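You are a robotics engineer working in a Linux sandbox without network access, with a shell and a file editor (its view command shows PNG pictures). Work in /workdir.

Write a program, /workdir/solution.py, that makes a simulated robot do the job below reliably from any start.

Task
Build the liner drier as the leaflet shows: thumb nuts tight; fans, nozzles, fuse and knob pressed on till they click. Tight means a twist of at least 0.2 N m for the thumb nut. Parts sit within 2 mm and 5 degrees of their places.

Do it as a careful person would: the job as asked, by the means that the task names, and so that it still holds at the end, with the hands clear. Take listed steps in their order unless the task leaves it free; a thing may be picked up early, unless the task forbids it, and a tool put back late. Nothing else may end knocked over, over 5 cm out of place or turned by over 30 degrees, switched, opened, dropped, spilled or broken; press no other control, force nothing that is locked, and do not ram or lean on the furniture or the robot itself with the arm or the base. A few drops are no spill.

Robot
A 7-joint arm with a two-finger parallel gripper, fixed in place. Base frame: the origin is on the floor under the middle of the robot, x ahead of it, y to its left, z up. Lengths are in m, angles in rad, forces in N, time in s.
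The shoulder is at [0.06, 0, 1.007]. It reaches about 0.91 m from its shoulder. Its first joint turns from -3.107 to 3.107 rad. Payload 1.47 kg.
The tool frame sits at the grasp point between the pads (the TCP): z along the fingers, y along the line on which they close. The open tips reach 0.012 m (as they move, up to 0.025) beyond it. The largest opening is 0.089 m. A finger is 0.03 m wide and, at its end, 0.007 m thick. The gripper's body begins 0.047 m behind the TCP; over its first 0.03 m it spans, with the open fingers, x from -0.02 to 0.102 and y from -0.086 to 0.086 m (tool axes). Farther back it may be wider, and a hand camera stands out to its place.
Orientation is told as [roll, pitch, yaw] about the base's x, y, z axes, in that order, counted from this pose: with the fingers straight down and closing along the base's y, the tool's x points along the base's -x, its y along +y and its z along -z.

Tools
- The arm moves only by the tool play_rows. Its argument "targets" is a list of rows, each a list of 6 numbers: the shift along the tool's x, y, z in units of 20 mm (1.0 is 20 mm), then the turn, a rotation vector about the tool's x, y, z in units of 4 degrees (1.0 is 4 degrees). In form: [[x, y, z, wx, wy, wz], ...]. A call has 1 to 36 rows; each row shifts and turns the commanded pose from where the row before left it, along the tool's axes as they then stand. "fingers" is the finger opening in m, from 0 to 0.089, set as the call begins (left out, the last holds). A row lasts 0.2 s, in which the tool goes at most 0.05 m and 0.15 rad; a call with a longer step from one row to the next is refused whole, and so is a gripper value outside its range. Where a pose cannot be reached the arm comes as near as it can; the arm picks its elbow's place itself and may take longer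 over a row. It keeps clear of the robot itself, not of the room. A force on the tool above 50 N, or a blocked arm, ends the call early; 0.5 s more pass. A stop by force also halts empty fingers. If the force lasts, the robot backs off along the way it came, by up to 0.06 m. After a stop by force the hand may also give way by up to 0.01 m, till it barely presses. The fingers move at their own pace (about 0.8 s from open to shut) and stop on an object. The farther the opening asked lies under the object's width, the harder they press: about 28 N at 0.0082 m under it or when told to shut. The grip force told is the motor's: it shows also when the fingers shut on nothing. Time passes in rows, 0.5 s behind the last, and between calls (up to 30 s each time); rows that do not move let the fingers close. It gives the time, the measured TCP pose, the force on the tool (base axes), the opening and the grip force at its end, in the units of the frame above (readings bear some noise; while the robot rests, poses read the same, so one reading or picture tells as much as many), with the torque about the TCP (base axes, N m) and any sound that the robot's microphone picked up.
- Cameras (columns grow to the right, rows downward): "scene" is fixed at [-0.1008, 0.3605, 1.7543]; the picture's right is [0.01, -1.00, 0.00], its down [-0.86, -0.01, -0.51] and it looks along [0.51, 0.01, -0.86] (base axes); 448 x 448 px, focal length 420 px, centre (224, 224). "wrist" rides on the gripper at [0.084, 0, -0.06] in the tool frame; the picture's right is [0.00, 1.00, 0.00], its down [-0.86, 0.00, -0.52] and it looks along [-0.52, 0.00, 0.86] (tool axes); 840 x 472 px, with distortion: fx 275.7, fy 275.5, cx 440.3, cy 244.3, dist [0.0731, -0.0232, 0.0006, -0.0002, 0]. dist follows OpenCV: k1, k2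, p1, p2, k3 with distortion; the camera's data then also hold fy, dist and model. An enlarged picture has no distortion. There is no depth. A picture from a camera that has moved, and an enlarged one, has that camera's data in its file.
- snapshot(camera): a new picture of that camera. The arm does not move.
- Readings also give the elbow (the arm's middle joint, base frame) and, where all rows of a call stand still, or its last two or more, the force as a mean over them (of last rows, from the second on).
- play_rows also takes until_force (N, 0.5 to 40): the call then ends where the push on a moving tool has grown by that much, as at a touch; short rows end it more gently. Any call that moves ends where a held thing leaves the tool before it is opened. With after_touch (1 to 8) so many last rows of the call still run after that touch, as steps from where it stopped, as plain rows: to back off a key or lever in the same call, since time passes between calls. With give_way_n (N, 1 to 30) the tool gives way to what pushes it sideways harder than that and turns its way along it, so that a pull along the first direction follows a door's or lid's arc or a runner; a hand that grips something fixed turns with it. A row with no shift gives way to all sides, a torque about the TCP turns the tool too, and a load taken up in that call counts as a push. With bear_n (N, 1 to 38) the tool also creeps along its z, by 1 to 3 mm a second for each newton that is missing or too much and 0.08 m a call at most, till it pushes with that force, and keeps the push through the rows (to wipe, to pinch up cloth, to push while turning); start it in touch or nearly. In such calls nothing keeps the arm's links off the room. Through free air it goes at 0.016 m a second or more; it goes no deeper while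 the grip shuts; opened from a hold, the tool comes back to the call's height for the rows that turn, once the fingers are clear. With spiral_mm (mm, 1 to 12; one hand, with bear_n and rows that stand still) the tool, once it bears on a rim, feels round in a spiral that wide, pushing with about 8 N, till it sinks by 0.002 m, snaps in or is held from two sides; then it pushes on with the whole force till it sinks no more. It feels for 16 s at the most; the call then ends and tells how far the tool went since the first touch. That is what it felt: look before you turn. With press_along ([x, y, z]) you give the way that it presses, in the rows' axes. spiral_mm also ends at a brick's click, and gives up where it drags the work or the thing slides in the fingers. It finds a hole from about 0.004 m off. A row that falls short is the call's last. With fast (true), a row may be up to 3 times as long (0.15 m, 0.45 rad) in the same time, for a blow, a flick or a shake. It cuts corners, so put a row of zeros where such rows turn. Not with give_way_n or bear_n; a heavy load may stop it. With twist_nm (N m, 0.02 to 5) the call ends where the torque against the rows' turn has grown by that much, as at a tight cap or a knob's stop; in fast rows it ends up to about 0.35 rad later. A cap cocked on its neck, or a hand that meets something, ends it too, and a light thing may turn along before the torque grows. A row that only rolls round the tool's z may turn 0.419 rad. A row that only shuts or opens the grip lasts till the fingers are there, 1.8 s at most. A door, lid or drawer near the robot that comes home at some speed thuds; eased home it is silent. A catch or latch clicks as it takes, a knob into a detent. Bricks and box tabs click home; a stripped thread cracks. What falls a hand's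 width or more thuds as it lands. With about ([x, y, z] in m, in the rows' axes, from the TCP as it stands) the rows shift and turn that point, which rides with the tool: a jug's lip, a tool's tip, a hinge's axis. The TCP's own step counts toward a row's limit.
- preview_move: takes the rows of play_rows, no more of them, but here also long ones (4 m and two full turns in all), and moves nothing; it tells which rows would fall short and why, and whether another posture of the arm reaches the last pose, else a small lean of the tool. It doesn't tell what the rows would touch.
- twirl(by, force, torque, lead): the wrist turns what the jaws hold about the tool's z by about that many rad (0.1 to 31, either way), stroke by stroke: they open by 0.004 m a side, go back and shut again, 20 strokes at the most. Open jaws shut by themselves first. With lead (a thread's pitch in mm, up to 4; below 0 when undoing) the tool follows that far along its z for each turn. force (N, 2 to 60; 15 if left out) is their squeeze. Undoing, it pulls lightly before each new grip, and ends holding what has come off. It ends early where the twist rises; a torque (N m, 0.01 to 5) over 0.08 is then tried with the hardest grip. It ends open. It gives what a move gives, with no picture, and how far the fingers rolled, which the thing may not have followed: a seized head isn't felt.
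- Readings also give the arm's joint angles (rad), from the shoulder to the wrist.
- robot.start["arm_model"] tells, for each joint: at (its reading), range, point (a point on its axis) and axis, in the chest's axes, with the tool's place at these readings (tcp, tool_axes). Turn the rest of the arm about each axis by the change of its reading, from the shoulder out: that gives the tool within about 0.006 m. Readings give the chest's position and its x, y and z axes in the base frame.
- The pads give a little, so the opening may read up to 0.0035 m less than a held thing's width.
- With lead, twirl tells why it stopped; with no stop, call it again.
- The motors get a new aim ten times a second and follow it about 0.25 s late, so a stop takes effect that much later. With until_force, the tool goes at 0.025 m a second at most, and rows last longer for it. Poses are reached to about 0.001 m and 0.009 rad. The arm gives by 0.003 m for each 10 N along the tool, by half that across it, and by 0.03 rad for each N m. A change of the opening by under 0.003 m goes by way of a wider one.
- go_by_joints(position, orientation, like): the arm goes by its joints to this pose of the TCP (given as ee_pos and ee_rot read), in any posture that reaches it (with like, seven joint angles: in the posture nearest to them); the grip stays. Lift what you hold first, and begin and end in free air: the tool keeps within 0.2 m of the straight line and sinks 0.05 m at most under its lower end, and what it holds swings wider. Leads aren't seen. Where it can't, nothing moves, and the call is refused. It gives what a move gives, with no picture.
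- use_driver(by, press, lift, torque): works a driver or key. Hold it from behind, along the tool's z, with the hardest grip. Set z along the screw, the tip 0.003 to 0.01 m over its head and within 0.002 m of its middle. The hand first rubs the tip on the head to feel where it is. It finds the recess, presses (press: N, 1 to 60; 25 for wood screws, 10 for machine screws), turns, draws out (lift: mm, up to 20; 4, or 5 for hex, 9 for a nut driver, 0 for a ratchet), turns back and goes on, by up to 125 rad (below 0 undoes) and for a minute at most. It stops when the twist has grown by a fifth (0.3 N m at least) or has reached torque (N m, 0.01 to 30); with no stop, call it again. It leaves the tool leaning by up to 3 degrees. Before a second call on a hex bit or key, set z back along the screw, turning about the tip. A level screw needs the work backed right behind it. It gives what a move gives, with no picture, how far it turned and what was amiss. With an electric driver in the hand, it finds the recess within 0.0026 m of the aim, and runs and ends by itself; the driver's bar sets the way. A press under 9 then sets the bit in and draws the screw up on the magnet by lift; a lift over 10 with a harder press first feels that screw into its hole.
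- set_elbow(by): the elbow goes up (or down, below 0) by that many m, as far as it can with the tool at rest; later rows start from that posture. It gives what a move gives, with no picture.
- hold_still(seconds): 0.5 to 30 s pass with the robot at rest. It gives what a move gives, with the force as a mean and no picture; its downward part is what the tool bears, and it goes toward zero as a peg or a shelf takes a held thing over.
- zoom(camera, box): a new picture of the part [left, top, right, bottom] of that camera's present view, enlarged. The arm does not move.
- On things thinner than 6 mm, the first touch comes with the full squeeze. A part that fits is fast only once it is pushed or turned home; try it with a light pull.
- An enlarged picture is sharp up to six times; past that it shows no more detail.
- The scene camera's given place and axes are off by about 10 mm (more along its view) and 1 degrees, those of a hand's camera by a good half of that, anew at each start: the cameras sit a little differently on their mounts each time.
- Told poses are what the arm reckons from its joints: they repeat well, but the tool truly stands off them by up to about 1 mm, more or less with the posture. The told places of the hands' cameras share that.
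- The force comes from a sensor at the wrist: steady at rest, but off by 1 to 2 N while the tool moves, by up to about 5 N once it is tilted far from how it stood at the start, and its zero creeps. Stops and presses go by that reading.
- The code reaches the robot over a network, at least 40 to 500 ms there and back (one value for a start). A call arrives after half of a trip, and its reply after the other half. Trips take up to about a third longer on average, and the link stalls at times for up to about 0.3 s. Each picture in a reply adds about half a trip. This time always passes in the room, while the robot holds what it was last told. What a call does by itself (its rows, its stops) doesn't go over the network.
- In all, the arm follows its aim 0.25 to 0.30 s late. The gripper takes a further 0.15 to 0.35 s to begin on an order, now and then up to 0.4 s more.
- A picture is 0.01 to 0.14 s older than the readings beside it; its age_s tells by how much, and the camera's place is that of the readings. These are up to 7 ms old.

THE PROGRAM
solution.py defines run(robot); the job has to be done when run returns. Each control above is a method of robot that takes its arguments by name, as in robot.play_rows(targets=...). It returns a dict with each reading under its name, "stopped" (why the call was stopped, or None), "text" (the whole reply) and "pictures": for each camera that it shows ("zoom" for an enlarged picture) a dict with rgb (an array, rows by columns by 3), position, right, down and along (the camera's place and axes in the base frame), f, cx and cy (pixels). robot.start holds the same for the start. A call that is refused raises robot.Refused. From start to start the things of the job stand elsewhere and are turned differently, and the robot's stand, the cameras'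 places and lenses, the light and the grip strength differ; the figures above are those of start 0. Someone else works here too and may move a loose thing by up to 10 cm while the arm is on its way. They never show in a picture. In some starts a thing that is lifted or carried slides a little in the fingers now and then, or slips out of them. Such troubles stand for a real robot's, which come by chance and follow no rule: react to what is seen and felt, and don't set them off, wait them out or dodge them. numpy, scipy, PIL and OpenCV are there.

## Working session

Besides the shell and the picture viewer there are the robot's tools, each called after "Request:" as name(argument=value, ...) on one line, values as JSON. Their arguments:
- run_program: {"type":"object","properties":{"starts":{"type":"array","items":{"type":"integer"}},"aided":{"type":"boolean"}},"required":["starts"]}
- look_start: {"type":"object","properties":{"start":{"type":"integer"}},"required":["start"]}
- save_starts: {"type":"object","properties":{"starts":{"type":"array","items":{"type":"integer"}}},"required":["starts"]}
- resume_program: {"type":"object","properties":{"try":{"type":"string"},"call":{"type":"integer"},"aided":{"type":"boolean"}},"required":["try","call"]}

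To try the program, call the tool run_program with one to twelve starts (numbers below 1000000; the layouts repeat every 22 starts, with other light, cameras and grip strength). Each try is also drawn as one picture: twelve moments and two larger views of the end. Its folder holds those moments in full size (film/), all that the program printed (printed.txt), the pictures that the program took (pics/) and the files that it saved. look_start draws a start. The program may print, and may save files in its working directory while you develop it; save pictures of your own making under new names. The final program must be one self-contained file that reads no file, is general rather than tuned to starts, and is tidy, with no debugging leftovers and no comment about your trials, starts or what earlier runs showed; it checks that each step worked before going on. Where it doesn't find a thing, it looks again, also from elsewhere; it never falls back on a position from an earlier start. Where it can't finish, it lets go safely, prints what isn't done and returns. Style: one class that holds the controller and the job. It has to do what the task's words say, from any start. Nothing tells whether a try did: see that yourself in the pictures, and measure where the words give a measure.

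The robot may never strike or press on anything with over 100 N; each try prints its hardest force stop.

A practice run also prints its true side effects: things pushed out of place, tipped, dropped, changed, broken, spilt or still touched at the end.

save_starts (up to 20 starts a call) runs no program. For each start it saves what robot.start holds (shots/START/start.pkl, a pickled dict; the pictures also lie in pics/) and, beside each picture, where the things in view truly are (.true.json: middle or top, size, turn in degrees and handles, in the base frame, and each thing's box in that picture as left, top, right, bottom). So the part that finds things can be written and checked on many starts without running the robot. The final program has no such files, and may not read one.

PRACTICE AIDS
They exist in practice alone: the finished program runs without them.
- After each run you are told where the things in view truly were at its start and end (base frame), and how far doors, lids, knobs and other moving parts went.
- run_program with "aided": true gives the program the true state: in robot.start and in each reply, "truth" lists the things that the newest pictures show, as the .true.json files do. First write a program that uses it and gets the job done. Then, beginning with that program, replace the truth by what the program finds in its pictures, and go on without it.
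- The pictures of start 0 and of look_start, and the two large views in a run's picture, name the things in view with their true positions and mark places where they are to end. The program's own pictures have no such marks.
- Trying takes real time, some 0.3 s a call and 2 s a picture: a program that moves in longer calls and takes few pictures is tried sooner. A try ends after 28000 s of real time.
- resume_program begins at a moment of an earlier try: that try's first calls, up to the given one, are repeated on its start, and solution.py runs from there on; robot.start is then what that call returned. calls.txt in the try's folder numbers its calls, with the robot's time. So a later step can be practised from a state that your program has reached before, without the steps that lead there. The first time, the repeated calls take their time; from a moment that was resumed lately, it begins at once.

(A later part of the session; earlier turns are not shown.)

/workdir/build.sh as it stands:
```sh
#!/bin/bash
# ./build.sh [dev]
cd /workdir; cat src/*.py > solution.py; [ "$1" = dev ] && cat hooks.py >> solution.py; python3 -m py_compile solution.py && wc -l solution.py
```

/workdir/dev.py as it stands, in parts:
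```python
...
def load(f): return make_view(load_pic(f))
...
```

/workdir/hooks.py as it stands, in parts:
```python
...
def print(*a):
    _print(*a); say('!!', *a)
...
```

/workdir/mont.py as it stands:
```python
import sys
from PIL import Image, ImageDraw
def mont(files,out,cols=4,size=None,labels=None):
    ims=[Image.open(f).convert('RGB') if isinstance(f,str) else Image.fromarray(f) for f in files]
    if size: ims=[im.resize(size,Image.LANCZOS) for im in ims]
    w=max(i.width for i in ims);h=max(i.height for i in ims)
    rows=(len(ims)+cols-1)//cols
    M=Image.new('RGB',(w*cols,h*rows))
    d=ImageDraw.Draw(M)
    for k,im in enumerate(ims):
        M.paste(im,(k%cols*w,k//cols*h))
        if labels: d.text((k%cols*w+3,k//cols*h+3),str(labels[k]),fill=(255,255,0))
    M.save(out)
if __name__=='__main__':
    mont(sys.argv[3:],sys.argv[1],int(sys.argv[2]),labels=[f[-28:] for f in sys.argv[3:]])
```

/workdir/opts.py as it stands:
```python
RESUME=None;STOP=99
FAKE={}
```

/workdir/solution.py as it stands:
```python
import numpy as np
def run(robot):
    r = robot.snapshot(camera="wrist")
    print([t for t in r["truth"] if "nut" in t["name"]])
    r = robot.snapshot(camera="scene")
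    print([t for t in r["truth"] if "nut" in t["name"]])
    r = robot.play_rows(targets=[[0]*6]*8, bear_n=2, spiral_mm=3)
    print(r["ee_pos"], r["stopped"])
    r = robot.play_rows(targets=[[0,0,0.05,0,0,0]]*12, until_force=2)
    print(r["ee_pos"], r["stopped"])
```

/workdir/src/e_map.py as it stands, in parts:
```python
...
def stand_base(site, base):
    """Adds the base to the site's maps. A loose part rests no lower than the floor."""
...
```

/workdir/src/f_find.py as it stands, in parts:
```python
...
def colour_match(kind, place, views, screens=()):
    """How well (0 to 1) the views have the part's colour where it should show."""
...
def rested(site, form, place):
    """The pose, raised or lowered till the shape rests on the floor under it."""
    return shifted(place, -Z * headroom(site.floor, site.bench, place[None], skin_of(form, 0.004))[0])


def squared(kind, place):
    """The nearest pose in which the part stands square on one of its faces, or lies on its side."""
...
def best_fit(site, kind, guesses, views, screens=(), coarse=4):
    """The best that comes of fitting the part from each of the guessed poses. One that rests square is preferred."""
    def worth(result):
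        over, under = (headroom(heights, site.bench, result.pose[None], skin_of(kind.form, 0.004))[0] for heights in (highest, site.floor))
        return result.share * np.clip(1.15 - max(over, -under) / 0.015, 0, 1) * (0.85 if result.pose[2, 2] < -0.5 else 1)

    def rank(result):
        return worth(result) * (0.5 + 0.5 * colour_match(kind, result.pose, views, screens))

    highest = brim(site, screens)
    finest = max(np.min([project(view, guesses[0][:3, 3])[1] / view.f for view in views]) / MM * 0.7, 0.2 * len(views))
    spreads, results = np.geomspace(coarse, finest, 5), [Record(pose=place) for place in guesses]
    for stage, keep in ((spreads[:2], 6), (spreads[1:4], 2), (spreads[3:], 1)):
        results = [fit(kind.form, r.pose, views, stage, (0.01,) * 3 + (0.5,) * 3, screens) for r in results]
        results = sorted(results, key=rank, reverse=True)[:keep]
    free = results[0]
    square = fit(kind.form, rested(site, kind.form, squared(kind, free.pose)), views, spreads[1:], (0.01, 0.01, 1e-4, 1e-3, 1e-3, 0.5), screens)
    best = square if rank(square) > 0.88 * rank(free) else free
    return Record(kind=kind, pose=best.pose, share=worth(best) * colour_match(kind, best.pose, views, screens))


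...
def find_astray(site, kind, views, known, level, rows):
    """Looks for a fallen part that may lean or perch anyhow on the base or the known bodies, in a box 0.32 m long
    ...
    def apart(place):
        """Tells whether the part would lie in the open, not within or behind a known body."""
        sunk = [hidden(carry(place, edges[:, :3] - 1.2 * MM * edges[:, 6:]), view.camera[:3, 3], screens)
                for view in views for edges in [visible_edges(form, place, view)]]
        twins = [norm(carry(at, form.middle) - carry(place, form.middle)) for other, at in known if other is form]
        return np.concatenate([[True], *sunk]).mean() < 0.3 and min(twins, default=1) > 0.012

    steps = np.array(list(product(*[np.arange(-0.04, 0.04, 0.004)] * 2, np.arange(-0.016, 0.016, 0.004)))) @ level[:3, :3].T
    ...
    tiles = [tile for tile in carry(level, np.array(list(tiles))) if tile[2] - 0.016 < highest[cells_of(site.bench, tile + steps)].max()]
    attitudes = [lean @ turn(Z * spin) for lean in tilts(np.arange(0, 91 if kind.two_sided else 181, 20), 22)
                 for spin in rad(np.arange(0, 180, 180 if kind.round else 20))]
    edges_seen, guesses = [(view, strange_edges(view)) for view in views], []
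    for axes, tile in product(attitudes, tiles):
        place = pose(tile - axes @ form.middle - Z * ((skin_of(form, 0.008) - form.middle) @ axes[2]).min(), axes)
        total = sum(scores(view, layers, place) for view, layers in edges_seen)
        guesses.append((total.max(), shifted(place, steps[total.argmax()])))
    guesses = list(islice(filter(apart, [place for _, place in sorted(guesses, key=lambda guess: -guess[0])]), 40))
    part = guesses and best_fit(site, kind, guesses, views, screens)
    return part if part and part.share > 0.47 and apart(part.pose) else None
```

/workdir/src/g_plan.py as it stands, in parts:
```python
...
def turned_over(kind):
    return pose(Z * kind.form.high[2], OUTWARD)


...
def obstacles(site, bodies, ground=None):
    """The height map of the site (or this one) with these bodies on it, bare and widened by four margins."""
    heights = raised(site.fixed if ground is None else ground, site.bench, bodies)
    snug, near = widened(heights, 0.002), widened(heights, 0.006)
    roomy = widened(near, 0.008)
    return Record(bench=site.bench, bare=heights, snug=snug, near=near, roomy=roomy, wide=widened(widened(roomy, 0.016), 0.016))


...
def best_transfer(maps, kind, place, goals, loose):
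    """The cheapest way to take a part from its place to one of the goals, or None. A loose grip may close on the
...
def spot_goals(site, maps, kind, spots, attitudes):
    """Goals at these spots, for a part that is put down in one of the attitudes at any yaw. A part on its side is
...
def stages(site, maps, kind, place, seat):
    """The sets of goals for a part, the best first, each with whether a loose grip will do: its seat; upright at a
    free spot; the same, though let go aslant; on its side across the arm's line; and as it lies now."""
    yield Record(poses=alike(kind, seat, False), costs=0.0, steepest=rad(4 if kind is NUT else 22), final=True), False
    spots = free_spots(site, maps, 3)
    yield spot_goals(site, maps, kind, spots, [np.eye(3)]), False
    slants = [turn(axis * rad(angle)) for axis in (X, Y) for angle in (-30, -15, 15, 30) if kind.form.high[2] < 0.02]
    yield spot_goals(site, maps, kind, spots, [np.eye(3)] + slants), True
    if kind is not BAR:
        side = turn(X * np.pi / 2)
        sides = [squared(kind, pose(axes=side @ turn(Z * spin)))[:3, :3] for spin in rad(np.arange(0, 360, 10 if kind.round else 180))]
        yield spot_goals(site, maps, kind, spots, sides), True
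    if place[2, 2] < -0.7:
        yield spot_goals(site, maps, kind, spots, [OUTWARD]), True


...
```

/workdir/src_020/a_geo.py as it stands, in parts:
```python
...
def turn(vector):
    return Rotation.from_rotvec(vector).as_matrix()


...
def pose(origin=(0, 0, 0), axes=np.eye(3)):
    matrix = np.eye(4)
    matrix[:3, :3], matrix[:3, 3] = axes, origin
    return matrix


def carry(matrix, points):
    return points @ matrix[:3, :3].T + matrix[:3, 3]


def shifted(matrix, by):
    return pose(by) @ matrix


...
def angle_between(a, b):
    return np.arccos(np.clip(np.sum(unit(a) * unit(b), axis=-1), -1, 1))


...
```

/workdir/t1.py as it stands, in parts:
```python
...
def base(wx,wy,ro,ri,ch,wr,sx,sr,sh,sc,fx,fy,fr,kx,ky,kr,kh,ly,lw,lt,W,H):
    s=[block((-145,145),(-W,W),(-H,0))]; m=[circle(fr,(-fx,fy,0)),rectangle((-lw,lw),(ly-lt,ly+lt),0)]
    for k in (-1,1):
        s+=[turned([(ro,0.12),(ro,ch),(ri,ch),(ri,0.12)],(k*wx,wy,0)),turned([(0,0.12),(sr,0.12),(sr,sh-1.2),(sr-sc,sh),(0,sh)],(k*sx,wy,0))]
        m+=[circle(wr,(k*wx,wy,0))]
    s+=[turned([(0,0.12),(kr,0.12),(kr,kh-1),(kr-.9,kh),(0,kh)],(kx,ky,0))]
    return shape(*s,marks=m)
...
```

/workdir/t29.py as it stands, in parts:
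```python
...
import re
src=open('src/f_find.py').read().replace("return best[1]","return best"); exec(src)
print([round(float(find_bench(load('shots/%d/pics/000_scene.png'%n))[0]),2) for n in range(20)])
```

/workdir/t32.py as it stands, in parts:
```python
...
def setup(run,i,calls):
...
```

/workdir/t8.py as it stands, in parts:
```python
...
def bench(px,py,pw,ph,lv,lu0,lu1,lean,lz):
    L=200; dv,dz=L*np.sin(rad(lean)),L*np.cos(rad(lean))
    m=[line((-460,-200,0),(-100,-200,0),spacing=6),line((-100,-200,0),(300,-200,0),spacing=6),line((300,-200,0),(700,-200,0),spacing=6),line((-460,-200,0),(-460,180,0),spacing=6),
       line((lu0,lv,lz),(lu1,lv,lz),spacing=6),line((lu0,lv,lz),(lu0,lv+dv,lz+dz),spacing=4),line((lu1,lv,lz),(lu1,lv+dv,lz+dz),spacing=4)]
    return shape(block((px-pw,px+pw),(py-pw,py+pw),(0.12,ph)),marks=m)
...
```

View /workdir/v/a.png

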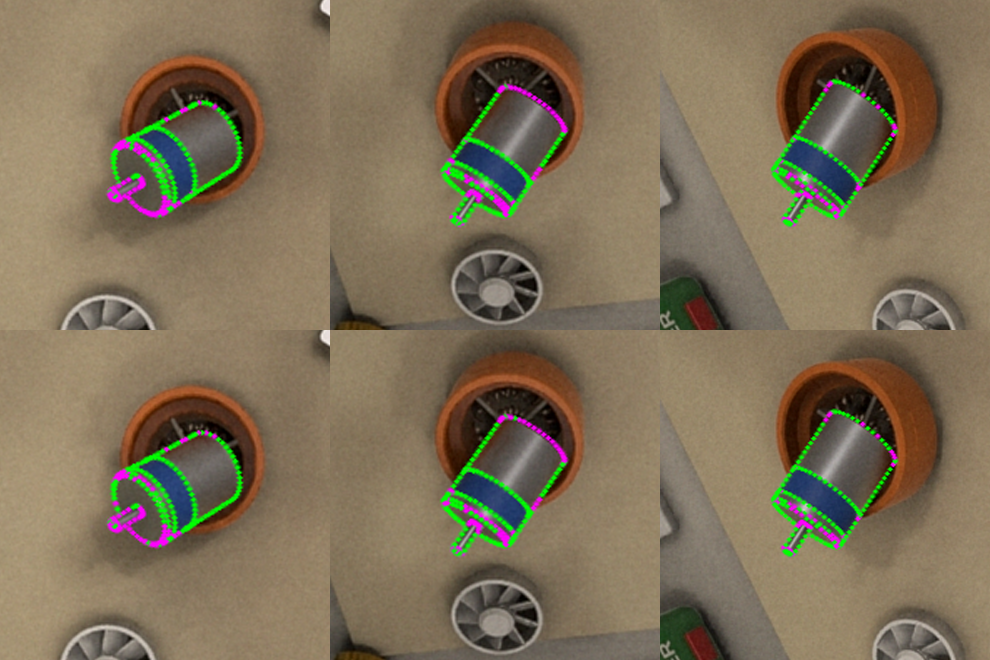

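```bash
cd /workdir; python3 - <<'P'
def sub(path, old, new):
    s=open(path).read(); assert s.count(old)==1,(path,old[:50],s.count(old)); open(path,'w').write(s.replace(old,new))
F='src/f_find.py'
sub(F,'''    guesses = list(islice(filter(apart, [place for _, place in sorted(guesses, key=lambda guess: -guess[0])]), 40))
''','''    guesses = sorted(guesses, key=lambda guess: -guess[0])[:500]
    guesses.sort(key=lambda guess: -guess[0] * (1 + colour_match(kind, guess[1], views, screens)))
    guesses = list(islice(filter(apart, [place for _, place in guesses]), 40))
''')
P
cat > t37.py <<'P'
from t32 import *
import dev
bf=dev.best_fit
def spy(site,kind,guesses,*a):
    spy.r=bf(site,kind,guesses,*a); return spy.r
dev.best_fit=spy
def go(tag,site,k,views,known,level,rows):
    t=time.process_time(); r=find_astray(site,k,views,known,level,rows)
    print(tag,k.name,'FOUND' if r else '-','%.2f'%spy.r.share,(carry(spy.r.pose,k.form.middle)*1000).round(),'%.0f s'%(time.process_time()-t),flush=True); return r
if sys.argv[1]=='a':
    site,views,built,loose=setup('020_start29',1,(74,76,78))
    loose=[l for l in loose if l[0] is not MOTOR.form]
    for i,(f,p) in enumerate(loose):
        if f is BARREL.form and p[0,3]>0.6: loose[i]=(f,bf(site,BARREL,[pose([0.687,0.196,0.748])],views).pose)
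    around=np.array([0.66,0.23,BENCH_TOP]); level=pose(around-Z*0.008,site.bench[:3,:3]); rows=(-0.12,-0.04,0.04,0.12)
    r=go('true',site,MOTOR,views,built+loose,level,rows)
    for k in (FAN,NUT,KNOB,FUSE,BARREL,NOZZLE,DUCT,MOTOR,FILTER,BAR): go('false',site,k,views,built+loose+[(MOTOR.form,r.pose)],level,rows)
else:
  for run,i,calls,kind in (('019',4,(195,197,199),DUCT),('019',9,(515,517,519),KNOB),('018',11,(536,538,540),FILTER)):
    site,views,built,loose=setup(run,i,calls)
    r=go('true',site,kind,views,built,site.base,(-0.04,0.04))
    for k in {DUCT.name:(MOTOR,FAN,DUCT),KNOB.name:(FUSE,NUT,BARREL,NOZZLE,DUCT),FILTER.name:(KNOB,FUSE,NUT)}[kind.name]:
        go('false',site,k,views,built+[(kind.form,r.pose)],site.base,(-0.04,0.04))
P
export OMP_NUM_THREADS=1; python3 t37.py a > v/ta.txt 2>&1 & python3 t37.py b; wait; cat v/ta.txt
```

```text
true duct FOUND 0.81 [456. 364. 833.] 11 s
false motor - 0.25 [464. 373. 868.] 15 s
false fan - 0.41 [458. 260. 797.] 13 s
false duct - 0.37 [456. 363. 833.] 13 s
true knob FOUND 0.54 [335. 264. 799.] 17 s
false fuse - 0.29 [362. 197. 800.] 16 s
false thumb nut - 0.38 [415. 297. 804.] 10 s
false heater barrel - 0.37 [349. 202. 803.] 24 s
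false nozzle - 0.34 [351. 202. 821.] 20 s
false duct - 0.80 [349. 203. 818.] 16 s
true filter FOUND 0.69 [490. 252. 805.] 44 s
false knob - 0.62 [424. 232. 802.] 18 s
false fuse - 0.74 [450. 179. 784.] 16 s
false thumb nut - 0.45 [477. 267. 832.] 9 s
true motor FOUND 0.58 [682. 211. 795.] 25 s
false fan - 0.43 [743. 344. 762.] 23 s
false thumb nut - 0.40 [690. 179. 790.] 12 s
false knob - 0.38 [675. 195. 797.] 20 s
false fuse - 0.25 [751. 338. 759.] 20 s
false heater barrel - 0.65 [687. 196. 766.] 28 s
false nozzle - 0.27 [541. 285. 819.] 23 s
false duct - 0.26 [763. 352. 783.] 20 s
false motor - 0.31 [692. 187. 782.] 25 s
false filter - 0.31 [723. 358. 770.] 55 s
false clamp bar - 0.39 [692. 392. 760.] 55 s
```

```bash
cd /workdir; python3 - <<'P'
def sub(path, old, new):
    s=open(path).read(); assert s.count(old)==1,(path,old[:50],s.count(old)); open(path,'w').write(s.replace(old,new))
F='src/f_find.py'
sub(F,'''    def worth(result):
''','''    def worth(result):
        if any(form is kind.form and norm(carry(at, form.middle) - carry(result.pose, form.middle)) < 0.012 for form, at in screens):
            return 0
''')
sub(F,'''        twins = [norm(carry(at, form.middle) - carry(place, form.middle)) for other, at in known if other is form]
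        return np.concatenate([[True], *sunk]).mean() < 0.3 and min(twins, default=1) > 0.012
''','''        return np.concatenate([[True], *sunk]).mean() < 0.3
''')
sub(F,'''    """The best that comes of fitting the part from each of the guessed poses. One that rests square is preferred."""''',
'''    """The best that comes of fitting the part from each of the guessed poses. It has to rest on something and be none
    of the screens; one that rests square is preferred."""''')
P
export OMP_NUM_THREADS=1; python3 t15.py 0 2 4 7 8 > v/t15a.txt & python3 t15.py 10 11 15 19 > v/t15b.txt; wait; cat v/t15a.txt v/t15b.txt | cut -c1-260 | sed 's/ b .*\]\] / /'
printf "RESUME='/workdir/runs/020_start33/state08.pkl';STOP=10\nFAKE={}\n" > opts.py; ./build.sh dev; sed -n 266,270p runs/020_start33/calls.txt
```

```text
0 t3+22 duc:0.66,0.69 hea:0.56,0.59 noz:0.56,0.46 fil:0.50 cla:0.73 e3 6°/0 fan:0.57,0.48 e5 13°/0 thu:0.62,0.49 kno:0.49 fus:0.68 spa:0.75 mot:0.49,0.42
2 t2+26 duc:0.74,0.60 hea:0.68,0.60 noz:0.66,0.57 fil:0.59 cla:0.71 4°/0 fan:0.61,0.61 thu:0.62,0.45 kno:0.68 fus:0.61 spa:0.67 mot:0.55,0.51
4 t2+16 duc:0.64,0.72 hea:0.67,0.61 noz:0.65,0.49 fil:0.61 cla:0.66 fan:0.55 e3 18°/12,0.67 thu:0.62,0.56 kno:0.61 fus:0.67 spa:0.64 mot:0.46,0.40
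7 t3+18 duc:0.63,0.59 hea:0.67,0.59 noz:0.62,0.50 fil:0.54 cla:0.67 fan:0.64,0.60 thu:0.53 36°/32,0.52 kno:0.66 fus:0.66 spa:0.77 mot:0.53,0.52
8 t2+14 duc:0.56,0.61 hea:0.60,0.36 e5 0°/15 noz:0.63,0.54 fil:0.58 cla:0.81 fan:0.59,0.59 thu:0.61,0.59 kno:0.57 fus:0.68 spa:0.60 mot:0.51,0.57
10 t2+16 duc:0.68,0.75 hea:0.75,0.67 noz:0.53,0.66 fil:0.63 cla:0.69 fan:0.63,0.64 thu:0.65,0.43 kno:0.68 6°/0 fus:0.66 spa:0.65 mot:0.59,0.48
11 t2+17 duc:0.64,0.70 hea:0.59,0.64 noz:0.49,0.49 fil:0.56 cla:0.77 4°/0 fan:0.51,0.65 thu:0.51,0.48 e4 44°/40 kno:0.55 fus:0.59 spa:0.62 mot:0.54,0.47
15 t2+16 duc:0.63,0.57 e3 hea:0.51,0.54 noz:0.54,0.47 fil:0.53 e3 cla:0.51 fan:0.67,0.55 e4 12°/0 thu:0.62,0.51 kno:0.65 fus:0.60 spa:0.63 mot:0.60,0.43
19 t2+16 duc:0.67,0.60 hea:0.55,0.58 noz:0.53,0.46 fil:0.55 cla:0.67 fan:0.56,0.65 thu:0.58,0.66 kno:0.65 fus:0.55 spa:0.59 mot:0.45,0.41
1893 solution.py
266 591.3 s play_rows
267 593.0 s play_rows
268 594.3 s play_rows
269 595.8 s play_rows
270 598.8 s play_rows
```

Request:
resume_program(try="020_start33", call=269)

```text
start 33: the program ran to its end; ended at 1076 s after 290 calls; force stops 0; side effects: none; picture: runs/022_start33/film.png
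truly, at the start (base frame, m): liner drier base middle [0.537, 0.032, 0.775], turned 18.0 degrees; fan motor middle [0.358, 0.258, 0.765], turned 149.0 degrees; air duct middle [0.627, 0.343, 0.781], turned -89.0 degrees; heater barrel middle [0.533, 0.342, 0.766], turned -89.0 degrees; fan motor middle [0.376, -0.302, 0.765], turned -51.0 degrees; air duct middle [0.571, -0.239, 0.781], turned -68.0 degrees; heater barrel middle [0.469, -0.321, 0.766], turned -67.0 degrees; clamp bar middle [0.419, -0.173, 0.752], turned -117.0 degrees; air filter middle [0.436, 0.361, 0.754], turned -89.0 degrees; fan middle [0.448, 0.493, 0.748], turned -63.0 degrees; nozzle middle [0.594, 0.429, 0.782], turned -89.0 degrees; thumb nut middle [0.7, 0.391, 0.746], turned -137.0 degrees; fan middle [0.558, -0.467, 0.748], turned -34.0 degrees; nozzle middle [0.635, -0.395, 0.779], turned 71.0 degrees; thumb nut middle [0.679, -0.172, 0.752], turned 162.0 degrees; timer knob middle [0.453, -0.419, 0.748], turned -115.0 degrees
truly, at the end (base frame, m): liner drier base middle [0.536, 0.032, 0.775], turned 18.0 degrees; air duct middle [0.632, 0.064, 0.818], turned -119.0 degrees; heater barrel middle [0.533, 0.342, 0.766], turned -89.0 degrees; air duct middle [0.442, 0.002, 0.818], turned -44.0 degrees; heater barrel middle [0.469, -0.321, 0.766], turned -67.0 degrees; clamp bar middle [0.537, 0.033, 0.793], turned -162.0 degrees; air filter middle [0.436, 0.361, 0.754], turned -89.0 degrees; fan middle [0.631, 0.064, 0.813], turned -146.0 degrees; nozzle middle [0.594, 0.429, 0.782], turned -89.0 degrees; thumb nut middle [0.512, 0.024, 0.804], turned 81.0 degrees; fan middle [0.441, 0.001, 0.813], turned 10.0 degrees; nozzle middle [0.635, -0.395, 0.779], turned 71.0 degrees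; thumb nut middle [0.605, -0.221, 0.754], turned -156.0 degrees; timer knob middle [0.453, -0.419, 0.748], turned -115.0 degrees; fuse carrier middle [0.482, 0.34, 0.763], turned 177.0 degrees; beige parts board middle [0.54, -0.255, 0.744], turned -90.0 degrees
thumb nut: the part has slipped out of the fingers
thumb nut: the part has slipped out of the fingers
Stopped: the thumb nut wouldn't go into its place.
Not in place: thumb nut, knob, fuse, filter, heater barrel, heater barrel, nozzle, nozzle.
```

```bash
cd /workdir; ./S 022 | cut -c1-2500; ./R 022 0 9999 110 | cut -c1-130
```

```text
## 022_start33
[8 thu @240] plan3.63 r0.65 l13; review 242 gone ['thumb nut'] new [('thumb nut', 0.57, [605.0, -221.0, 748.0], 0)] missing []; sp; INSERT FAILED at call 262; put down 268; plan0.31L r0.59 l0; put down 284; plan0.31L r0.59 l0; put down 300; plan0.31L r0.59 l0; put down 316; plan0.31L r0.59 l0; put down 332; plan0.31L r0.59 l0; !! thumb nut: the part has slipped out of the fingers; review 345 gone [] new [('thumb nut', 0.59, [606.0, -219.0, 748.0], 0)] missing []; !! thumb nut: the part has slipped out of the fingers; review 358 gone [] new [('thumb nut', 0.57, [607.0, -220.0, 748.0], 0)] missing []; INSERT FAILED at call 378; put down 384; plan0.31L r0.59 l0; put down 400; plan0.31L r0.59 l0; put down 416; plan0.31L r0.59 l0; put down 432; plan0.31L r0.59 l0; put down 448; plan0.31L r0.59 l0; put down 464; plan0.31L r0.59 l0; SLID share 0.47 [0.5 0.4 -0.7] [1. 4.4 -0.2]; put down 480; plan0.31L r0.59 l0; SLID share 0.48 [-0. 0.7 4. ] [0.5 -0.1 -0.3]; put down 496; plan0.31L r0.59 l0; put down 512; plan0.31L r0.59 l0; put down 528; !! Stopped: the thumb nut wouldn't go into its place.; !! Not in place: thumb nut, knob, fuse, filter, heater barrel, heater barrel, nozzle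, nozzle.; end cpu 89;
   === step 8 thumb nut call 240 cpu 1
   plan 3.63 grip [10. 0. 31.] [0. 40. 0.] r0.65 lean 13
#241 play_ fingers=0.035 n27 p[695.6 -198.1 885.2] F[-0.3 0.5 -0.1] w34.7 t603.4
   review 242 gone ['thumb nut'] new [('thumb nut', 0.57, [605.0, -221.0, 748.0], 0)] missing []
   plan 0.31 final grip [0. 0. 26.] [0. 0. 0.] r0.59 lean 0
#243 play_ fingers=0.035 n28 p[605.1 -221.1 885.6] F[-0.3 0.2 -0.1] w34.7 t610.7
   locate share 0.65 [0. 0.88 1.47] [1.4 0.2 0. ] tilt 1.4
#246 play_ n3 p[603.4 -221.1 825.8] F[-0.3 0.3 0.2] w34.7 t613.1
   locate share 0.71 [0.12 -1.13 -1.41] [-1.4 -0.2 -0. ] tilt 0.0
#248 play_ until_force=5 n10 p[604.4 -220.7 778.8] F[-0.1 0.2 0.3] w34.7 t616.5
#249 play_ until_force=5 n5 p[603.5 -221.5 774.2] F[-0.1 0.2 0.4] w34.7 t618.1
#250 play_ fingers=0 n1 p[603.6 -221.3 774.3] F[-0.3 0.3 0.4] w25.9 t619.4
#251 play_ n4 p[603.8 -221.8 824. ] F[-0.2 -0.1 -0.6] w25.9 t620.9
   grip share 0.57 [-0.7 -0. -0.3] [0.2 0.1 -0. ]
#253 play_ n13 p[561.4 41. 858.9] F[0. -0.2 -0.1] w25.9 t625.1
   grip share 0.56 [-0.3 0.4 0.5] [0.2 0.1 -0. ]
   base [-0.11 -0.03 0.15] [0. 0.1 0. ]
   seat [-0.08 -0.04 0.1 ] [0. 0.1 0. ] tool at seat [561.55 41.03 829.99]
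#256 play_ n1 p[560.7 40.7 857.7] F[0. 0.1 -0.5] w25.9 t626.9
#257 play_ until_force=4 n5 p[561.5 40.9 840. ] F[-0.3 0.2 -0.1] w25.9 t628.6
#258 play_ n1 p[561.6 41.2 840.1] F[0. 0.1 -0.2] w25.9 t629.5
#259 play_ until_force=4 n17 p[561.6 41.3 836. ] F[-1. 0.1 -0.1] w25.9 mF |row 8: touch t631.8
#260 play_ bear_n=8 spiral_mm=3 n8 p[560.3 40.7 824. ] F[-0.1 -0.2 1.1] w25.9 mF[-1.73, -0.33, 4.76] |row 8: sank t635.0
   grip share 0.64 [-0.1 -0.3 -0.3] [-0.1 -0. 0. ]
#262 play_ n4 p[560. 40.9 843.9] F[0. 0. -0.6] w25.9 t637.0
   INSERT FAILED at call 262
#263 play_ n15 p[605.3 -220.9 803.8] F[-0.1 -0.1 0. ] w25.9 t641.1
   grip share 0.46 [0.1 -0.2 0.8] [0. -0.1 -0. ]
#265 play_ until_force=4 n7 p[605. -219.6 778.1] F[-0.2 0.1 -0.4] w25.9 t644.0
#266 play_ until_force=3 n5 p[605.4 -220.4 774.4] F[-0.3 0.4 -0.2] w25.9 t645.6
#267 play_ fingers=0.035 n1 p[605.4 -220.4 774.4] F[-0.6 0.3 0.2] w35.2 t646.9
#268 play_ n4 p[605.5 -220.5 824.2] F[-0.4 0.1 0. ] w35.2 t648.4
   put down 268
   plan 0.31 loose grip [-0. 0. -14.] [-0. -180. -0.] r0.59 lean 0
#269 play_ fingers=0.035 n7 p[604.1 -219.6 883.8] F[-0.2 0.1 0.3] w35.2 t653.4
   locate share 0.47 [0.79 0.22 -0. ] [-0. -0. -0.] tilt 180.0
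#272 play_ n3 p[606.5 -220.8 824.8] F[-0.4 0.2 0.4] w35.2 t655.7
   locate share 0.59 [0.23 0.06 0.01] [0. 0. 0.] tilt 180.0
#274 play_ until_force=5 n10 p[605.8 -220.5 778.6] F[-0.4 0.1 0.1] w35.2 t658.9
#275 play_ until_force=5 n5 p[605.1 -220.8 774.2] F[-0.3 0.2 0.2] w35.2 t660.6
#276 play_ fingers=0 n1 p[605.2 -220.7 774.4] F[-0.4 0.3 0.2] w26.4 t661.8
#277 play_ n4 p[605.7 -221. 825.1] F[-0.3 0. -0.7] w26.4 t663.3
   grip share 0.44 [-1.3 0.5 1. ] [0.9 -0.9 -0.2]
#279 play_ n7 p[604.6 -220. 805.1] F[-0.4 0.1 0.1] w26.4 t666.3
   grip share 0.48 [-0.4 -0.5 0.6] [-0.7 -0.4 1.9]
#281 play_ until_force=4 n7 p[605.1 -219.4 779.2] F[-0.3 0.1 -0.4] w26.4 t669.1
#282 play_ until_force=3 n5 p[604.7 -221.3 775.9] F[-0.3 0. -0.3] w26.4 t670.8
#283 play_ fingers=0.0354 n1 p[604.9 -221.2 776.1] F[-0.3 0.1 0.1] w35.5 t672.0
#284 play_ n4 p[604.2 -220.9 826.3] F[-0.5 0.1 0. ] w35.5 t673.6
   put down 284
   plan 0.31 loose grip [-0. 0. -14.] [-0. -180. -0.] r0.59 lean 0
#285 play_ fingers=0.035 n7 p[603.7 -221.3 883.3] F[-0.3 0. -0.1] w35.5 t678.5
   locate share 0.49 [-1.5 0.62 0.24] [-0.3 0.3 0. ] tilt 179.6
#288 play_ n3 p[606.6 -221.3 824.1] F[-0.4 0.2 0. ] w35.5 t680.8
   locate share 0.57 [-0.28 0.04 -0.24] [0.3 -0.3 -0. ] tilt 180.0
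#290 play_ until_force=5 n10 p[606.3 -221.5 778.4] F[-0.5 0.2 0.1] w35.5 t684.0
#291 play_ until_force=5 n5 p[605.9 -221.7 775. ] F[-0.4 0.3 0.2] w35.5 t685.7
#292 play_ fingers=0 n1 p[605.9 -221.6 775.1] F[-0.2 0. 0.2] w25.9 t687.2
#293 play_ n4 p[605.3 -221.5 825.1] F[-0.3 0. -0.4] w25.9 t688.6
   grip share 0.45 [-0.6 0.6 -0.1] [1. 3.5 -0.2]
#295 play_ n7 p[606.5 -219.8 804.3] F[-0.8 -0.1 -0.5] w25.9 t691.9
   grip share 0.46 [-0.4 -0. -0. ] [-0.2 0. 0.1]
#297 play_ until_force=4 n7 p[607.1 -220.9 778.9] F[-0.4 -0.1 -0.2] w25.9 t694.6
#298 play_ until_force=3 n6 p[607. -220.1 775.7] F[-0.7 0.2 0.1] w25.9 mF |row 6: touch t696.5
#299 play_ fingers=0.035 n1 p[607.3 -220. 775.6] F[-0.3 -0.1 0.1] w35.2 t697.8
#300 play_ n4 p[609.6 -220.2 825.3] F[-0.4 0.1 0.1] w35.2 t699.3
   put down 300
   plan 0.31 loose grip [-0. 0. -14.] [-0. -180. -0.] r0.59 lean 0
#301 play_ fingers=0.035 n7 p[604.8 -220.2 884.8] F[-0.6 0.3 0.1] w35.2 t704.2
   locate share 0.47 [-0.78 0.2 0. ] [0. 0. 0.] tilt 180.0
#304 play_ n3 p[606.3 -219.7 824.1] F[-0.3 0.2 0.1] w35.2 t706.5
   locate share 0.61 [-0.08 -0.07 -0. ] [-0. -0. -0.] tilt 180.0
#306 play_ until_force=5 n10 p[605.4 -221.1 778.1] F[-0.8 -0.6 0.2] w35.2 t709.7
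#307 play_ until_force=5 n4 p[606.2 -220.8 774.5] F[-0.2 0. 0.2] w35.2 t711.2
#308 play_ fingers=0 n1 p[606.3 -220.8 774.8] F[-0.2 0.2 0.6] w25.9 t712.7
#309 play_ n4 p[606.5 -220.5 825. ] F[-0.3 0.1 -0.2] w25.9 t714.2
   grip share 0.49 [-1. 0.4 0.6] [-0.4 1.7 0.2]
#311 play_ n7 p[606.9 -220.3 805.4] F[-0.6 0.1 -0.1] w25.9 t717.2
   grip share 0.51 [-0.5 0.1 0.4] [1. -2.9 -0. ]
#313 play_ until_force=4 n7 p[605.5 -220.2 778.6] F[-0.4 0. -0.3] w25.9 t720.0
#314 play_ until_force=3 n4 p[606.9 -220.5 775.1] F[-0.5 -0.1 -0.6] w25.9 t721.5
#315 play_ fingers=0.035 n1 p[607. -220.5 775.3] F[-0.4 -0.1 0.2] w35.2 t722.8
#316 play_ n4 p[606.3 -219.5 825.1] F[-0.4 0.2 0. ] w35.2 t724.3
   put down 316
   plan 0.31 loose grip [-0. 0. -14.] [-0. -180. -0.] r0.59 lean 0
#317 play_ fingers=0.035 n7 p[605. -220.5 884.3] F[-0.3 0.2 -0.2] w35.2 t729.5
   locate share 0.44 [-1.91 0.11 0.63] [0.3 0.3 -0. ] tilt 179.6
#320 play_ n3 p[607. -221. 824.6] F[-0.7 0.3 0.3] w35.2 t731.7
   locate share 0.57 [-0.17 0.02 -0.65] [-0.3 -0.3 -0. ] tilt 180.0
#322 play_ until_force=5 n10 p[606.6 -221.2 779.1] F[-0.4 0.2 0.1] w35.2 t734.9
#323 play_ until_force=5 n5 p[607.6 -221.1 773.8] F[-0.5 0.3 0.3] w35.2 t736.6
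#324 play_ fingers=0 n1 p[607.6 -220.9 774.1] F[-0.4 -0.1 0.1] w26.4 t738.1
#325 play_ n4 p[607.9 -221.2 825. ] F[-0.5 0.2 -0.3] w26.4 t739.6
   grip share 0.47 [-1.3 0. 0.8] [-0.7 1.8 0.5]
#327 play_ n7 p[606.9 -220.7 804.9] F[-0.7 0. 0.2] w26.4 t742.6
   grip share 0.47 [0. 0.6 1. ] [0.7 1.8 0.1]
#329 play_ until_force=4 n7 p[606.5 -221. 779.2] F[-0.7 -0.5 -0.3] w26.4 t745.5
#330 play_ until_force=3 n5 p[607.3 -220.9 774.8] F[-0.5 -0.2 -0.3] w26.4 mF |row 5: touch t747.3
#331 play_ fingers=0.0354 n1 p[607.5 -220.9 774.8] F[-0.2 0.1 0.2] w35.5 t748.5
#332 play_ n4 p[609.6 -221.9 824.9] F[-0.6 -0.2 0. ] w35.5 t750.1
   put down 332
   plan 0.31 loose grip [-0. 0. -14.] [-0. -180. -0.] r0.59 lean 0
#333 play_ fingers=0.035 n7 p[604.7 -220.6 884.3] F[-0.1 0. 0.2] w35.5 t755.4
   locate share 0.45 [-0.84 0.42 -0. ] [0. 0. -0.] tilt 180.0
#336 play_ n3 p[605.5 -220.1 824.2] F[-0.4 0.2 0.3] w35.5 t757.7
   locate share 0.60 [-0.14 -0.04 0. ] [-0. -0. 0.] tilt 180.0
#338 play_ until_force=5 n10 p[605.1 -220.1 778.1] F[-0.4 -0.2 0.4] w35.5 t760.9
#339 play_ until_force=5 n4 p[605.9 -220.9 775. ] F[-0.6 0.3 0. ] w35.5 t762.4
#340 play_ fingers=0 n1 p[605.8 -220.9 775. ] F[-0.5 0.3 0.1] w26.4 t763.7
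#341 play_ n4 p[605.3 -220.6 824.4] F[-0.3 -0.2 -0.3] w7.2 t765.1
```

```bash
cd /workdir; cat t20.py; cat > t38.py <<'P'
from t32 import *
st=pickle.load(gzip.open('runs/020_start33/state08.pkl'))
site=Record(bench=st['site'][0],bare_floor=st['site'][1],bare_fixed=st['site'][2]); base=st['site'][3]; stand_base(site,base)
KN={k.name:k for k in KINDS}
bodies=[(j.kind.form,base@j.seat) for j in STEPS[:8]]+[(KN[k].form,p) for k,p in st['loose'] if k!='thumb nut']
maps=obstacles(site,bodies)
for name in sys.argv[1:]:
  kind=[k for k in KINDS if k.name.startswith(name)][0]; job=[j for j in STEPS if j.kind is kind][-1]
  place=pose([0.605,-0.221,0.748])@turned_over(kind)
  for move in range(4):
    for i,(g,l) in enumerate(stages(site,maps,kind,place,base@shifted(job.seat,Z*job.short))):
        t=time.process_time(); p=best_transfer(maps,kind,place,g,l)
        print(' ',kind.name,i,len(g.poses),p and ('%.2f'%p.cost,(p.grip[:3,3]*1000).round(),[round(np.degrees(angle_between((q@p.grip)[:3,2],-Z))) for q in (p.start,p.goal)],round(np.degrees(angle_between(p.goal[:3,2],Z)))),'%.1fs'%(time.process_time()-t))
        if p: break
    if not p or p.final or i==4: break
    place=rested(site,kind.form,squared(kind,p.goal))
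P
OMP_NUM_THREADS=1 python3 t38.py thumb knob fan fuse
```

```text
from dev import *
KN={k.name:k for k in KINDS}
SEATS=[(MOTOR,(x,0,-10.7)) for x in WELLS]+[(FAN,(x,0,20.3)) for x in WELLS]+[(DUCT,(x,0,0)) for x in WELLS]+[(BAR,(0,0,4))]+[(NUT,(x,0,17.8)) for x in STUDS]+[(KNOB,(*KNOB_SHAFT,0.5)),(FUSE,(*FUSE_HOLE,-16)),(FILTER,(*SLOT,-17.7))]+[(BARREL,(x,0,57)) for x in WELLS]+[(NOZZLE,(x,0,84)) for x in WELLS]
def mk(n):
    bench,bf,bx,P=pickle.load(open('v/parts%d.pkl'%n,'rb')); E,B=pickle.load(open('/workdir/v/cal.pkl','rb'))[n]
    site=Record(bench=bench,bare_floor=bf,bare_fixed=bx); stand_base(site,B)
    return site,[Record(kind=KN[k],pose=p) for k,p,s in P]
if __name__=='__main__':
  for n in map(int,sys.argv[1:]):
    site,parts=mk(n); out=[]; T=time.time(); done=[]
    for kind,at in SEATS:
        seat=site.base@pose(np.array(at)*MM)
        part=min([p for p in parts if p.kind is kind],key=lambda p:norm(p.pose[:3,3]-seat[:3,3]))
        parts=[p for p in parts if p is not part]
        maps=obstacles(site,[(p.kind.form,p.pose) for p in parts]+done); o=kind.name[:3]
        place=part.pose
        for i in range(4):
            t=time.time(); st,plan=next(((j,p) for j,(g,l) in enumerate(stages(site,maps,kind,place,seat)) for p in [best_transfer(maps,kind,place,g,l)] if p),(0,None)); t=time.time()-t
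            if plan is None: o+=' NONE(r%.2f t%d)'%(norm((place[:3,3]-SHOULDER)[:2]),np.degrees(angle_between(place[:3,2],Z))); break
            le=[np.degrees(angle_between((p@plan.grip)[:3,2],-Z)) for p in (plan.start,plan.goal)]
            o+=':'+('S%d='%st if st else '')+'%.1f'%plan.cost+('(%d,%d)'%tuple(np.round(le)) if max(le)>7 else '')+(' %.0fs'%t if t>2 else '')
            if plan.final: break
            place=rested(site,kind.form,squared(kind,plan.goal))
        done.append((kind.form,seat)); out+=[o]*(len(o)>8)
    print(n,'%.0fs'%(time.time()-T),*out,flush=True)
  thumb nut 0 36 None 0.0s
  thumb nut 1 73 None 0.0s
  thumb nut 2 649 None 0.0s
  thumb nut 3 2593 None 2.1s
  thumb nut 4 73 ('0.31', array([ -0.,   0., -14.]), [0, 0], 180) 0.6s
  knob 0 36 None 0.0s
  knob 1 73 None 0.0s
  knob 2 649 None 0.0s
  knob 3 2593 ('4.48', array([-15.,   0., -14.]), [30, 60], 90) 2.7s
  knob 0 36 None 0.0s
  knob 1 73 None 0.6s
  knob 2 649 ('3.28', array([19.,  0., 18.]), [30, 30], 30) 1.4s
  knob 0 36 ('0.36', array([-6.,  0., 26.]), [0, 0], 0) 0.7s
  fan 0 36 None 0.0s
  fan 1 73 None 0.0s
  fan 2 649 None 0.0s
  fan 3 2593 ('3.26', array([ 12.,   0., -11.]), [60, 30], 90) 1.8s
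  fan 0 36 None 0.0s
  fan 1 73 ('3.68', array([-12.,   0.,  27.]), [30, 60], 0) 1.0s
  fan 0 36 None 1.1s
  fan 1 73 ('0.34', array([ 0.,  0., 25.]), [0, 0], 0) 0.8s
  fan 0 36 None 1.0s
  fan 1 73 ('0.34', array([ 0.,  0., 25.]), [0, 0], 0) 0.8s
  fuse 0 36 None 0.0s
  fuse 1 73 None 0.0s
  fuse 2 73 None 0.0s
  fuse 3 2593 None 1.2s
  fuse 4 73 ('0.37', array([-0.,  0.,  1.]), [0, 0], 180) 0.4s
```

```bash
cd /workdir; python3 - <<'P'
def sub(path, old, new):
    s=open(path).read(); assert s.count(old)==1,(path,old[:50],s.count(old)); open(path,'w').write(s.replace(old,new))
G='src/g_plan.py'
sub(G,'''    free spot; the same, though let go aslant; on its side across the arm's line; and as it lies now."""''',
'''    free spot; the same, though let go aslant; on its side across the arm's line; and, for one that is upside down,
    tipped so far that it settles on its side, or as it lies now."""''')
sub(G,'''    if kind is not BAR:
        side = turn(X * np.pi / 2)
        sides = [squared(kind, pose(axes=side @ turn(Z * spin)))[:3, :3] for spin in rad(np.arange(0, 360, 10 if kind.round else 180))]
        yield spot_goals(site, maps, kind, spots, sides), True
    if place[2, 2] < -0.7:
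''','''    spins = [turn(Z * spin) for spin in rad(np.arange(0, 360, 10 if kind.round else 180))]
    if kind is not BAR:
        yield spot_goals(site, maps, kind, spots, [squared(kind, pose(axes=turn(X * np.pi / 2) @ spin))[:3, :3] for spin in spins]), True
    if place[2, 2] < -0.7:
        yield spot_goals(site, maps, kind, spots, [turn(X * rad(103)) @ spin for spin in spins]), True
''')
P
sed -i 's/i==4/i==5/' t38.py; OMP_NUM_THREADS=1 python3 t38.py thumb fuse heater duct | grep -v None
```

```text
  thumb nut 4 2593 ('3.63', array([ 13.,   0., -17.]), [50, 27], 103) 3.1s
  thumb nut 2 649 ('3.28', array([19.,  0., 18.]), [30, 30], 30) 1.8s
  thumb nut 0 36 ('0.31', array([ 0.,  0., 26.]), [0, 0], 0) 0.5s
  fuse 4 2593 ('3.48', array([16.,  0.,  2.]), [60, 17], 103) 2.3s
  fuse 1 73 ('3.42', array([20.,  0., 35.]), [55, 35], 0) 0.6s
  fuse 0 36 ('0.28', array([ 0.,  0., 42.]), [0, 0], 0) 0.7s
  heater barrel 3 2593 ('2.90', array([11.,  0.,  8.]), [50, 40], 90) 2.8s
  heater barrel 1 73 ('2.69', array([ 7.,  0., 37.]), [56, 35], 0) 2.0s
  heater barrel 0 36 ('0.01', array([ 0.,  0., 32.]), [0, 0], 0) 0.6s
  duct 3 2593 ('2.84', array([-2.,  0., 27.]), [30, 61], 90) 4.5s
  duct 1 73 ('2.43', array([ 4.,  0., 56.]), [46, 45], 0) 2.6s
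  duct 1 73 ('0.00', array([ 0.,  0., 56.]), [0, 0], 0) 0.8s
  duct 1 73 ('0.00', array([ 0.,  0., 56.]), [0, 0], 0) 0.7s
```

```bash
cd /workdir; printf "RESUME='/workdir/runs/020_start33/state08.pkl';STOP=10\nFAKE={}\n" > opts.py; ./build.sh dev
```

```text
1894 solution.py
```

Request:
resume_program(try="020_start33", call=269)

```text
start 33: the program ran to its end; ended at 951 s after 120 calls; force stops 0; side effects: none; picture: runs/023_start33/film.png
truly, at the start (base frame, m): liner drier base middle [0.537, 0.032, 0.775], turned 18.0 degrees; fan motor middle [0.358, 0.258, 0.765], turned 149.0 degrees; air duct middle [0.627, 0.343, 0.781], turned -89.0 degrees; heater barrel middle [0.533, 0.342, 0.766], turned -89.0 degrees; fan motor middle [0.376, -0.302, 0.765], turned -51.0 degrees; air duct middle [0.571, -0.239, 0.781], turned -68.0 degrees; heater barrel middle [0.469, -0.321, 0.766], turned -67.0 degrees; clamp bar middle [0.419, -0.173, 0.752], turned -117.0 degrees; air filter middle [0.436, 0.361, 0.754], turned -89.0 degrees; fan middle [0.448, 0.493, 0.748], turned -63.0 degrees; nozzle middle [0.594, 0.429, 0.782], turned -89.0 degrees; thumb nut middle [0.7, 0.391, 0.746], turned -137.0 degrees; fan middle [0.558, -0.467, 0.748], turned -34.0 degrees; nozzle middle [0.635, -0.395, 0.779], turned 71.0 degrees; thumb nut middle [0.679, -0.172, 0.752], turned 162.0 degrees; timer knob middle [0.453, -0.419, 0.748], turned -115.0 degrees
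truly, at the end (base frame, m): liner drier base middle [0.536, 0.032, 0.775], turned 18.0 degrees; air duct middle [0.632, 0.064, 0.818], turned -119.0 degrees; heater barrel middle [0.533, 0.342, 0.766], turned -89.0 degrees; air duct middle [0.442, 0.002, 0.818], turned -44.0 degrees; heater barrel middle [0.469, -0.321, 0.766], turned -67.0 degrees; clamp bar middle [0.537, 0.033, 0.793], turned -162.0 degrees; air filter middle [0.436, 0.361, 0.754], turned -89.0 degrees; fan middle [0.631, 0.064, 0.813], turned -146.0 degrees; nozzle middle [0.594, 0.429, 0.782], turned -89.0 degrees; thumb nut middle [0.512, 0.024, 0.804], turned 81.0 degrees; nozzle middle [0.635, -0.395, 0.779], turned 71.0 degrees; thumb nut middle [0.561, 0.041, 0.804], turned 20.0 degrees; timer knob middle [0.588, -0.012, 0.794], turned -41.0 degrees; fuse carrier middle [0.482, 0.34, 0.763], turned 177.0 degrees; spindle thumb nut middle [0.78, -0.15, 0.849], turned -90.0 degrees; new pad middle [0.78, -0.15, 0.82], turned -90.0 degrees
```

```bash
cd /workdir; ./S 023 | cut -c1-2500
```

```text
## 023_start33
[8 thu @240] plan3.63 r0.65 l13; review 242 gone ['thumb nut'] new [('thumb nut', 0.57, [604.0, -221.0, 748.0], 0)] missing []; sp; INSERT FAILED at call 264; put down 270; plan3.64L r0.59 l50; put down 287; plan3.28L r0.59 l30; put down 303; sp; tw; tw; tw!; [9 kno @333] sp*; b8[-3,0,7]; end cpu 26;
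```

```bash
cd /workdir; printf "RESUME='/workdir/runs/020_start29/state01.pkl';STOP=99\nFAKE={}\n" > opts.py; ./build.sh dev; sed -n 71,73p runs/020_start29/calls.txt
```

```text
1894 solution.py
71 141.9 s zoom
72 147.1 s play_rows
73 150.7 s play_rows
```

Request:
resume_program(try="020_start29", call=73)

```text
start 29: the program ran to its end; ended at 1265 s after 443 calls; force stops 0; side effects: none; picture: runs/024_start29/film.png
truly, at the start (base frame, m): liner drier base middle [0.468, 0.409, 0.775], turned -42.0 degrees; fan motor middle [0.578, 0.491, 0.765], turned -1.0 degrees; air duct middle [0.309, 0.549, 0.781], turned -96.0 degrees; heater barrel middle [0.209, 0.591, 0.766], turned 144.0 degrees; fan motor middle [0.757, 0.306, 0.754], turned -40.0 degrees; air duct middle [0.422, 0.2, 0.773], turned 25.0 degrees; heater barrel middle [0.689, 0.206, 0.766], turned 105.0 degrees; clamp bar middle [0.718, 0.057, 0.752], turned -65.0 degrees; air filter middle [0.15, 0.551, 0.754], turned -49.0 degrees; fan middle [0.259, 0.356, 0.748], turned 110.0 degrees; nozzle middle [0.257, 0.759, 0.782], turned -166.0 degrees; thumb nut middle [0.403, 0.624, 0.752], turned 56.0 degrees; fan middle [0.639, 0.279, 0.756], turned -127.0 degrees; nozzle middle [0.822, 0.145, 0.782], turned 40.0 degrees; thumb nut middle [0.671, 0.352, 0.752], turned -135.0 degrees; timer knob middle [0.646, 0.008, 0.756], turned 75.0 degrees
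truly, at the end (base frame, m): liner drier base middle [0.468, 0.409, 0.775], turned -42.0 degrees; air duct middle [0.541, 0.342, 0.818], turned -127.0 degrees; heater barrel middle [0.541, 0.342, 0.861], turned 106.0 degrees; air duct middle [0.394, 0.476, 0.818], turned 47.0 degrees; heater barrel middle [0.394, 0.476, 0.861], turned 116.0 degrees; clamp bar middle [0.469, 0.409, 0.793], turned -42.0 degrees; air filter middle [0.509, 0.454, 0.788], turned -42.0 degrees; nozzle middle [0.54, 0.342, 0.907], turned 152.0 degrees; thumb nut middle [0.487, 0.392, 0.804], turned 118.0 degrees; nozzle middle [0.394, 0.476, 0.906], turned 87.0 degrees; thumb nut middle [0.449, 0.427, 0.804], turned -45.0 degrees; timer knob middle [0.455, 0.343, 0.794], turned 116.0 degrees; fuse carrier middle [0.403, 0.39, 0.784], turned 67.0 degrees
thumb nut: the part has slipped out of the fingers
All parts of the liner drier are in place.
```

```bash
cd /workdir; ./S 024 | cut -c1-3500
```

```text
## 024_start29
[1 mot @61] plan1.39L r0.75 l9; review 63 gone ['motor'] new [] missing ['motor']; review 67 gone ['heater barrel'] new [('heater barrel', 0.44, [687.0, 196.0, 748.0], 0), ('motor', 0.36, [566.0, 338.0, 792.0], 11)] missing []; review 69 gone ['motor'] new [] missing ['motor']; review 73 gone [] new [] missing ['motor']; review 75 gone [] new [] missing ['motor']; ASTRAY motor ('0.68', [303.0, -19.0, -5.0], 52); plan2.76 r0.66 l33; [2 fan @98] sp*; b8[-1,-2,7]; [3 fan @125] touch*; b8[-2,-1,7]; [5 duc @174] SLID share 0.46 [-0.1 -0.6 5.6] [-0.2 -0.2 -0. ]; [7 thu @217] plan2.21 r0.71 l1; !! thumb nut: the part has slipped out of the fingers; review 233 gone [] new [('thumb nut', 0.6, [558.0, 152.0, 748.0], 0)] missing []; tw; tw; tw!; [8 thu @263] plan3.05 r0.72 l19; put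 down 280; tw; tw; tw!; [9 kno @308] touch*; b8[-1,-1,7]; [10 fus @331] b8[-2,-2,6]; b12[-1,-2,9]*; [11 fil @359] plan4.63 r0.55 l25; put down 377; sp; [12 hea @402] LOW base share 0.44; [14 noz @445] plan1.74 r0.77 l15; sp*; b8[-2,-2,6]; [15 noz @472] plan1.94 r0.78 l15; sp*; b8[-1,-1,7]; !! All parts of the liner drier are in place.; end cpu 124;
```

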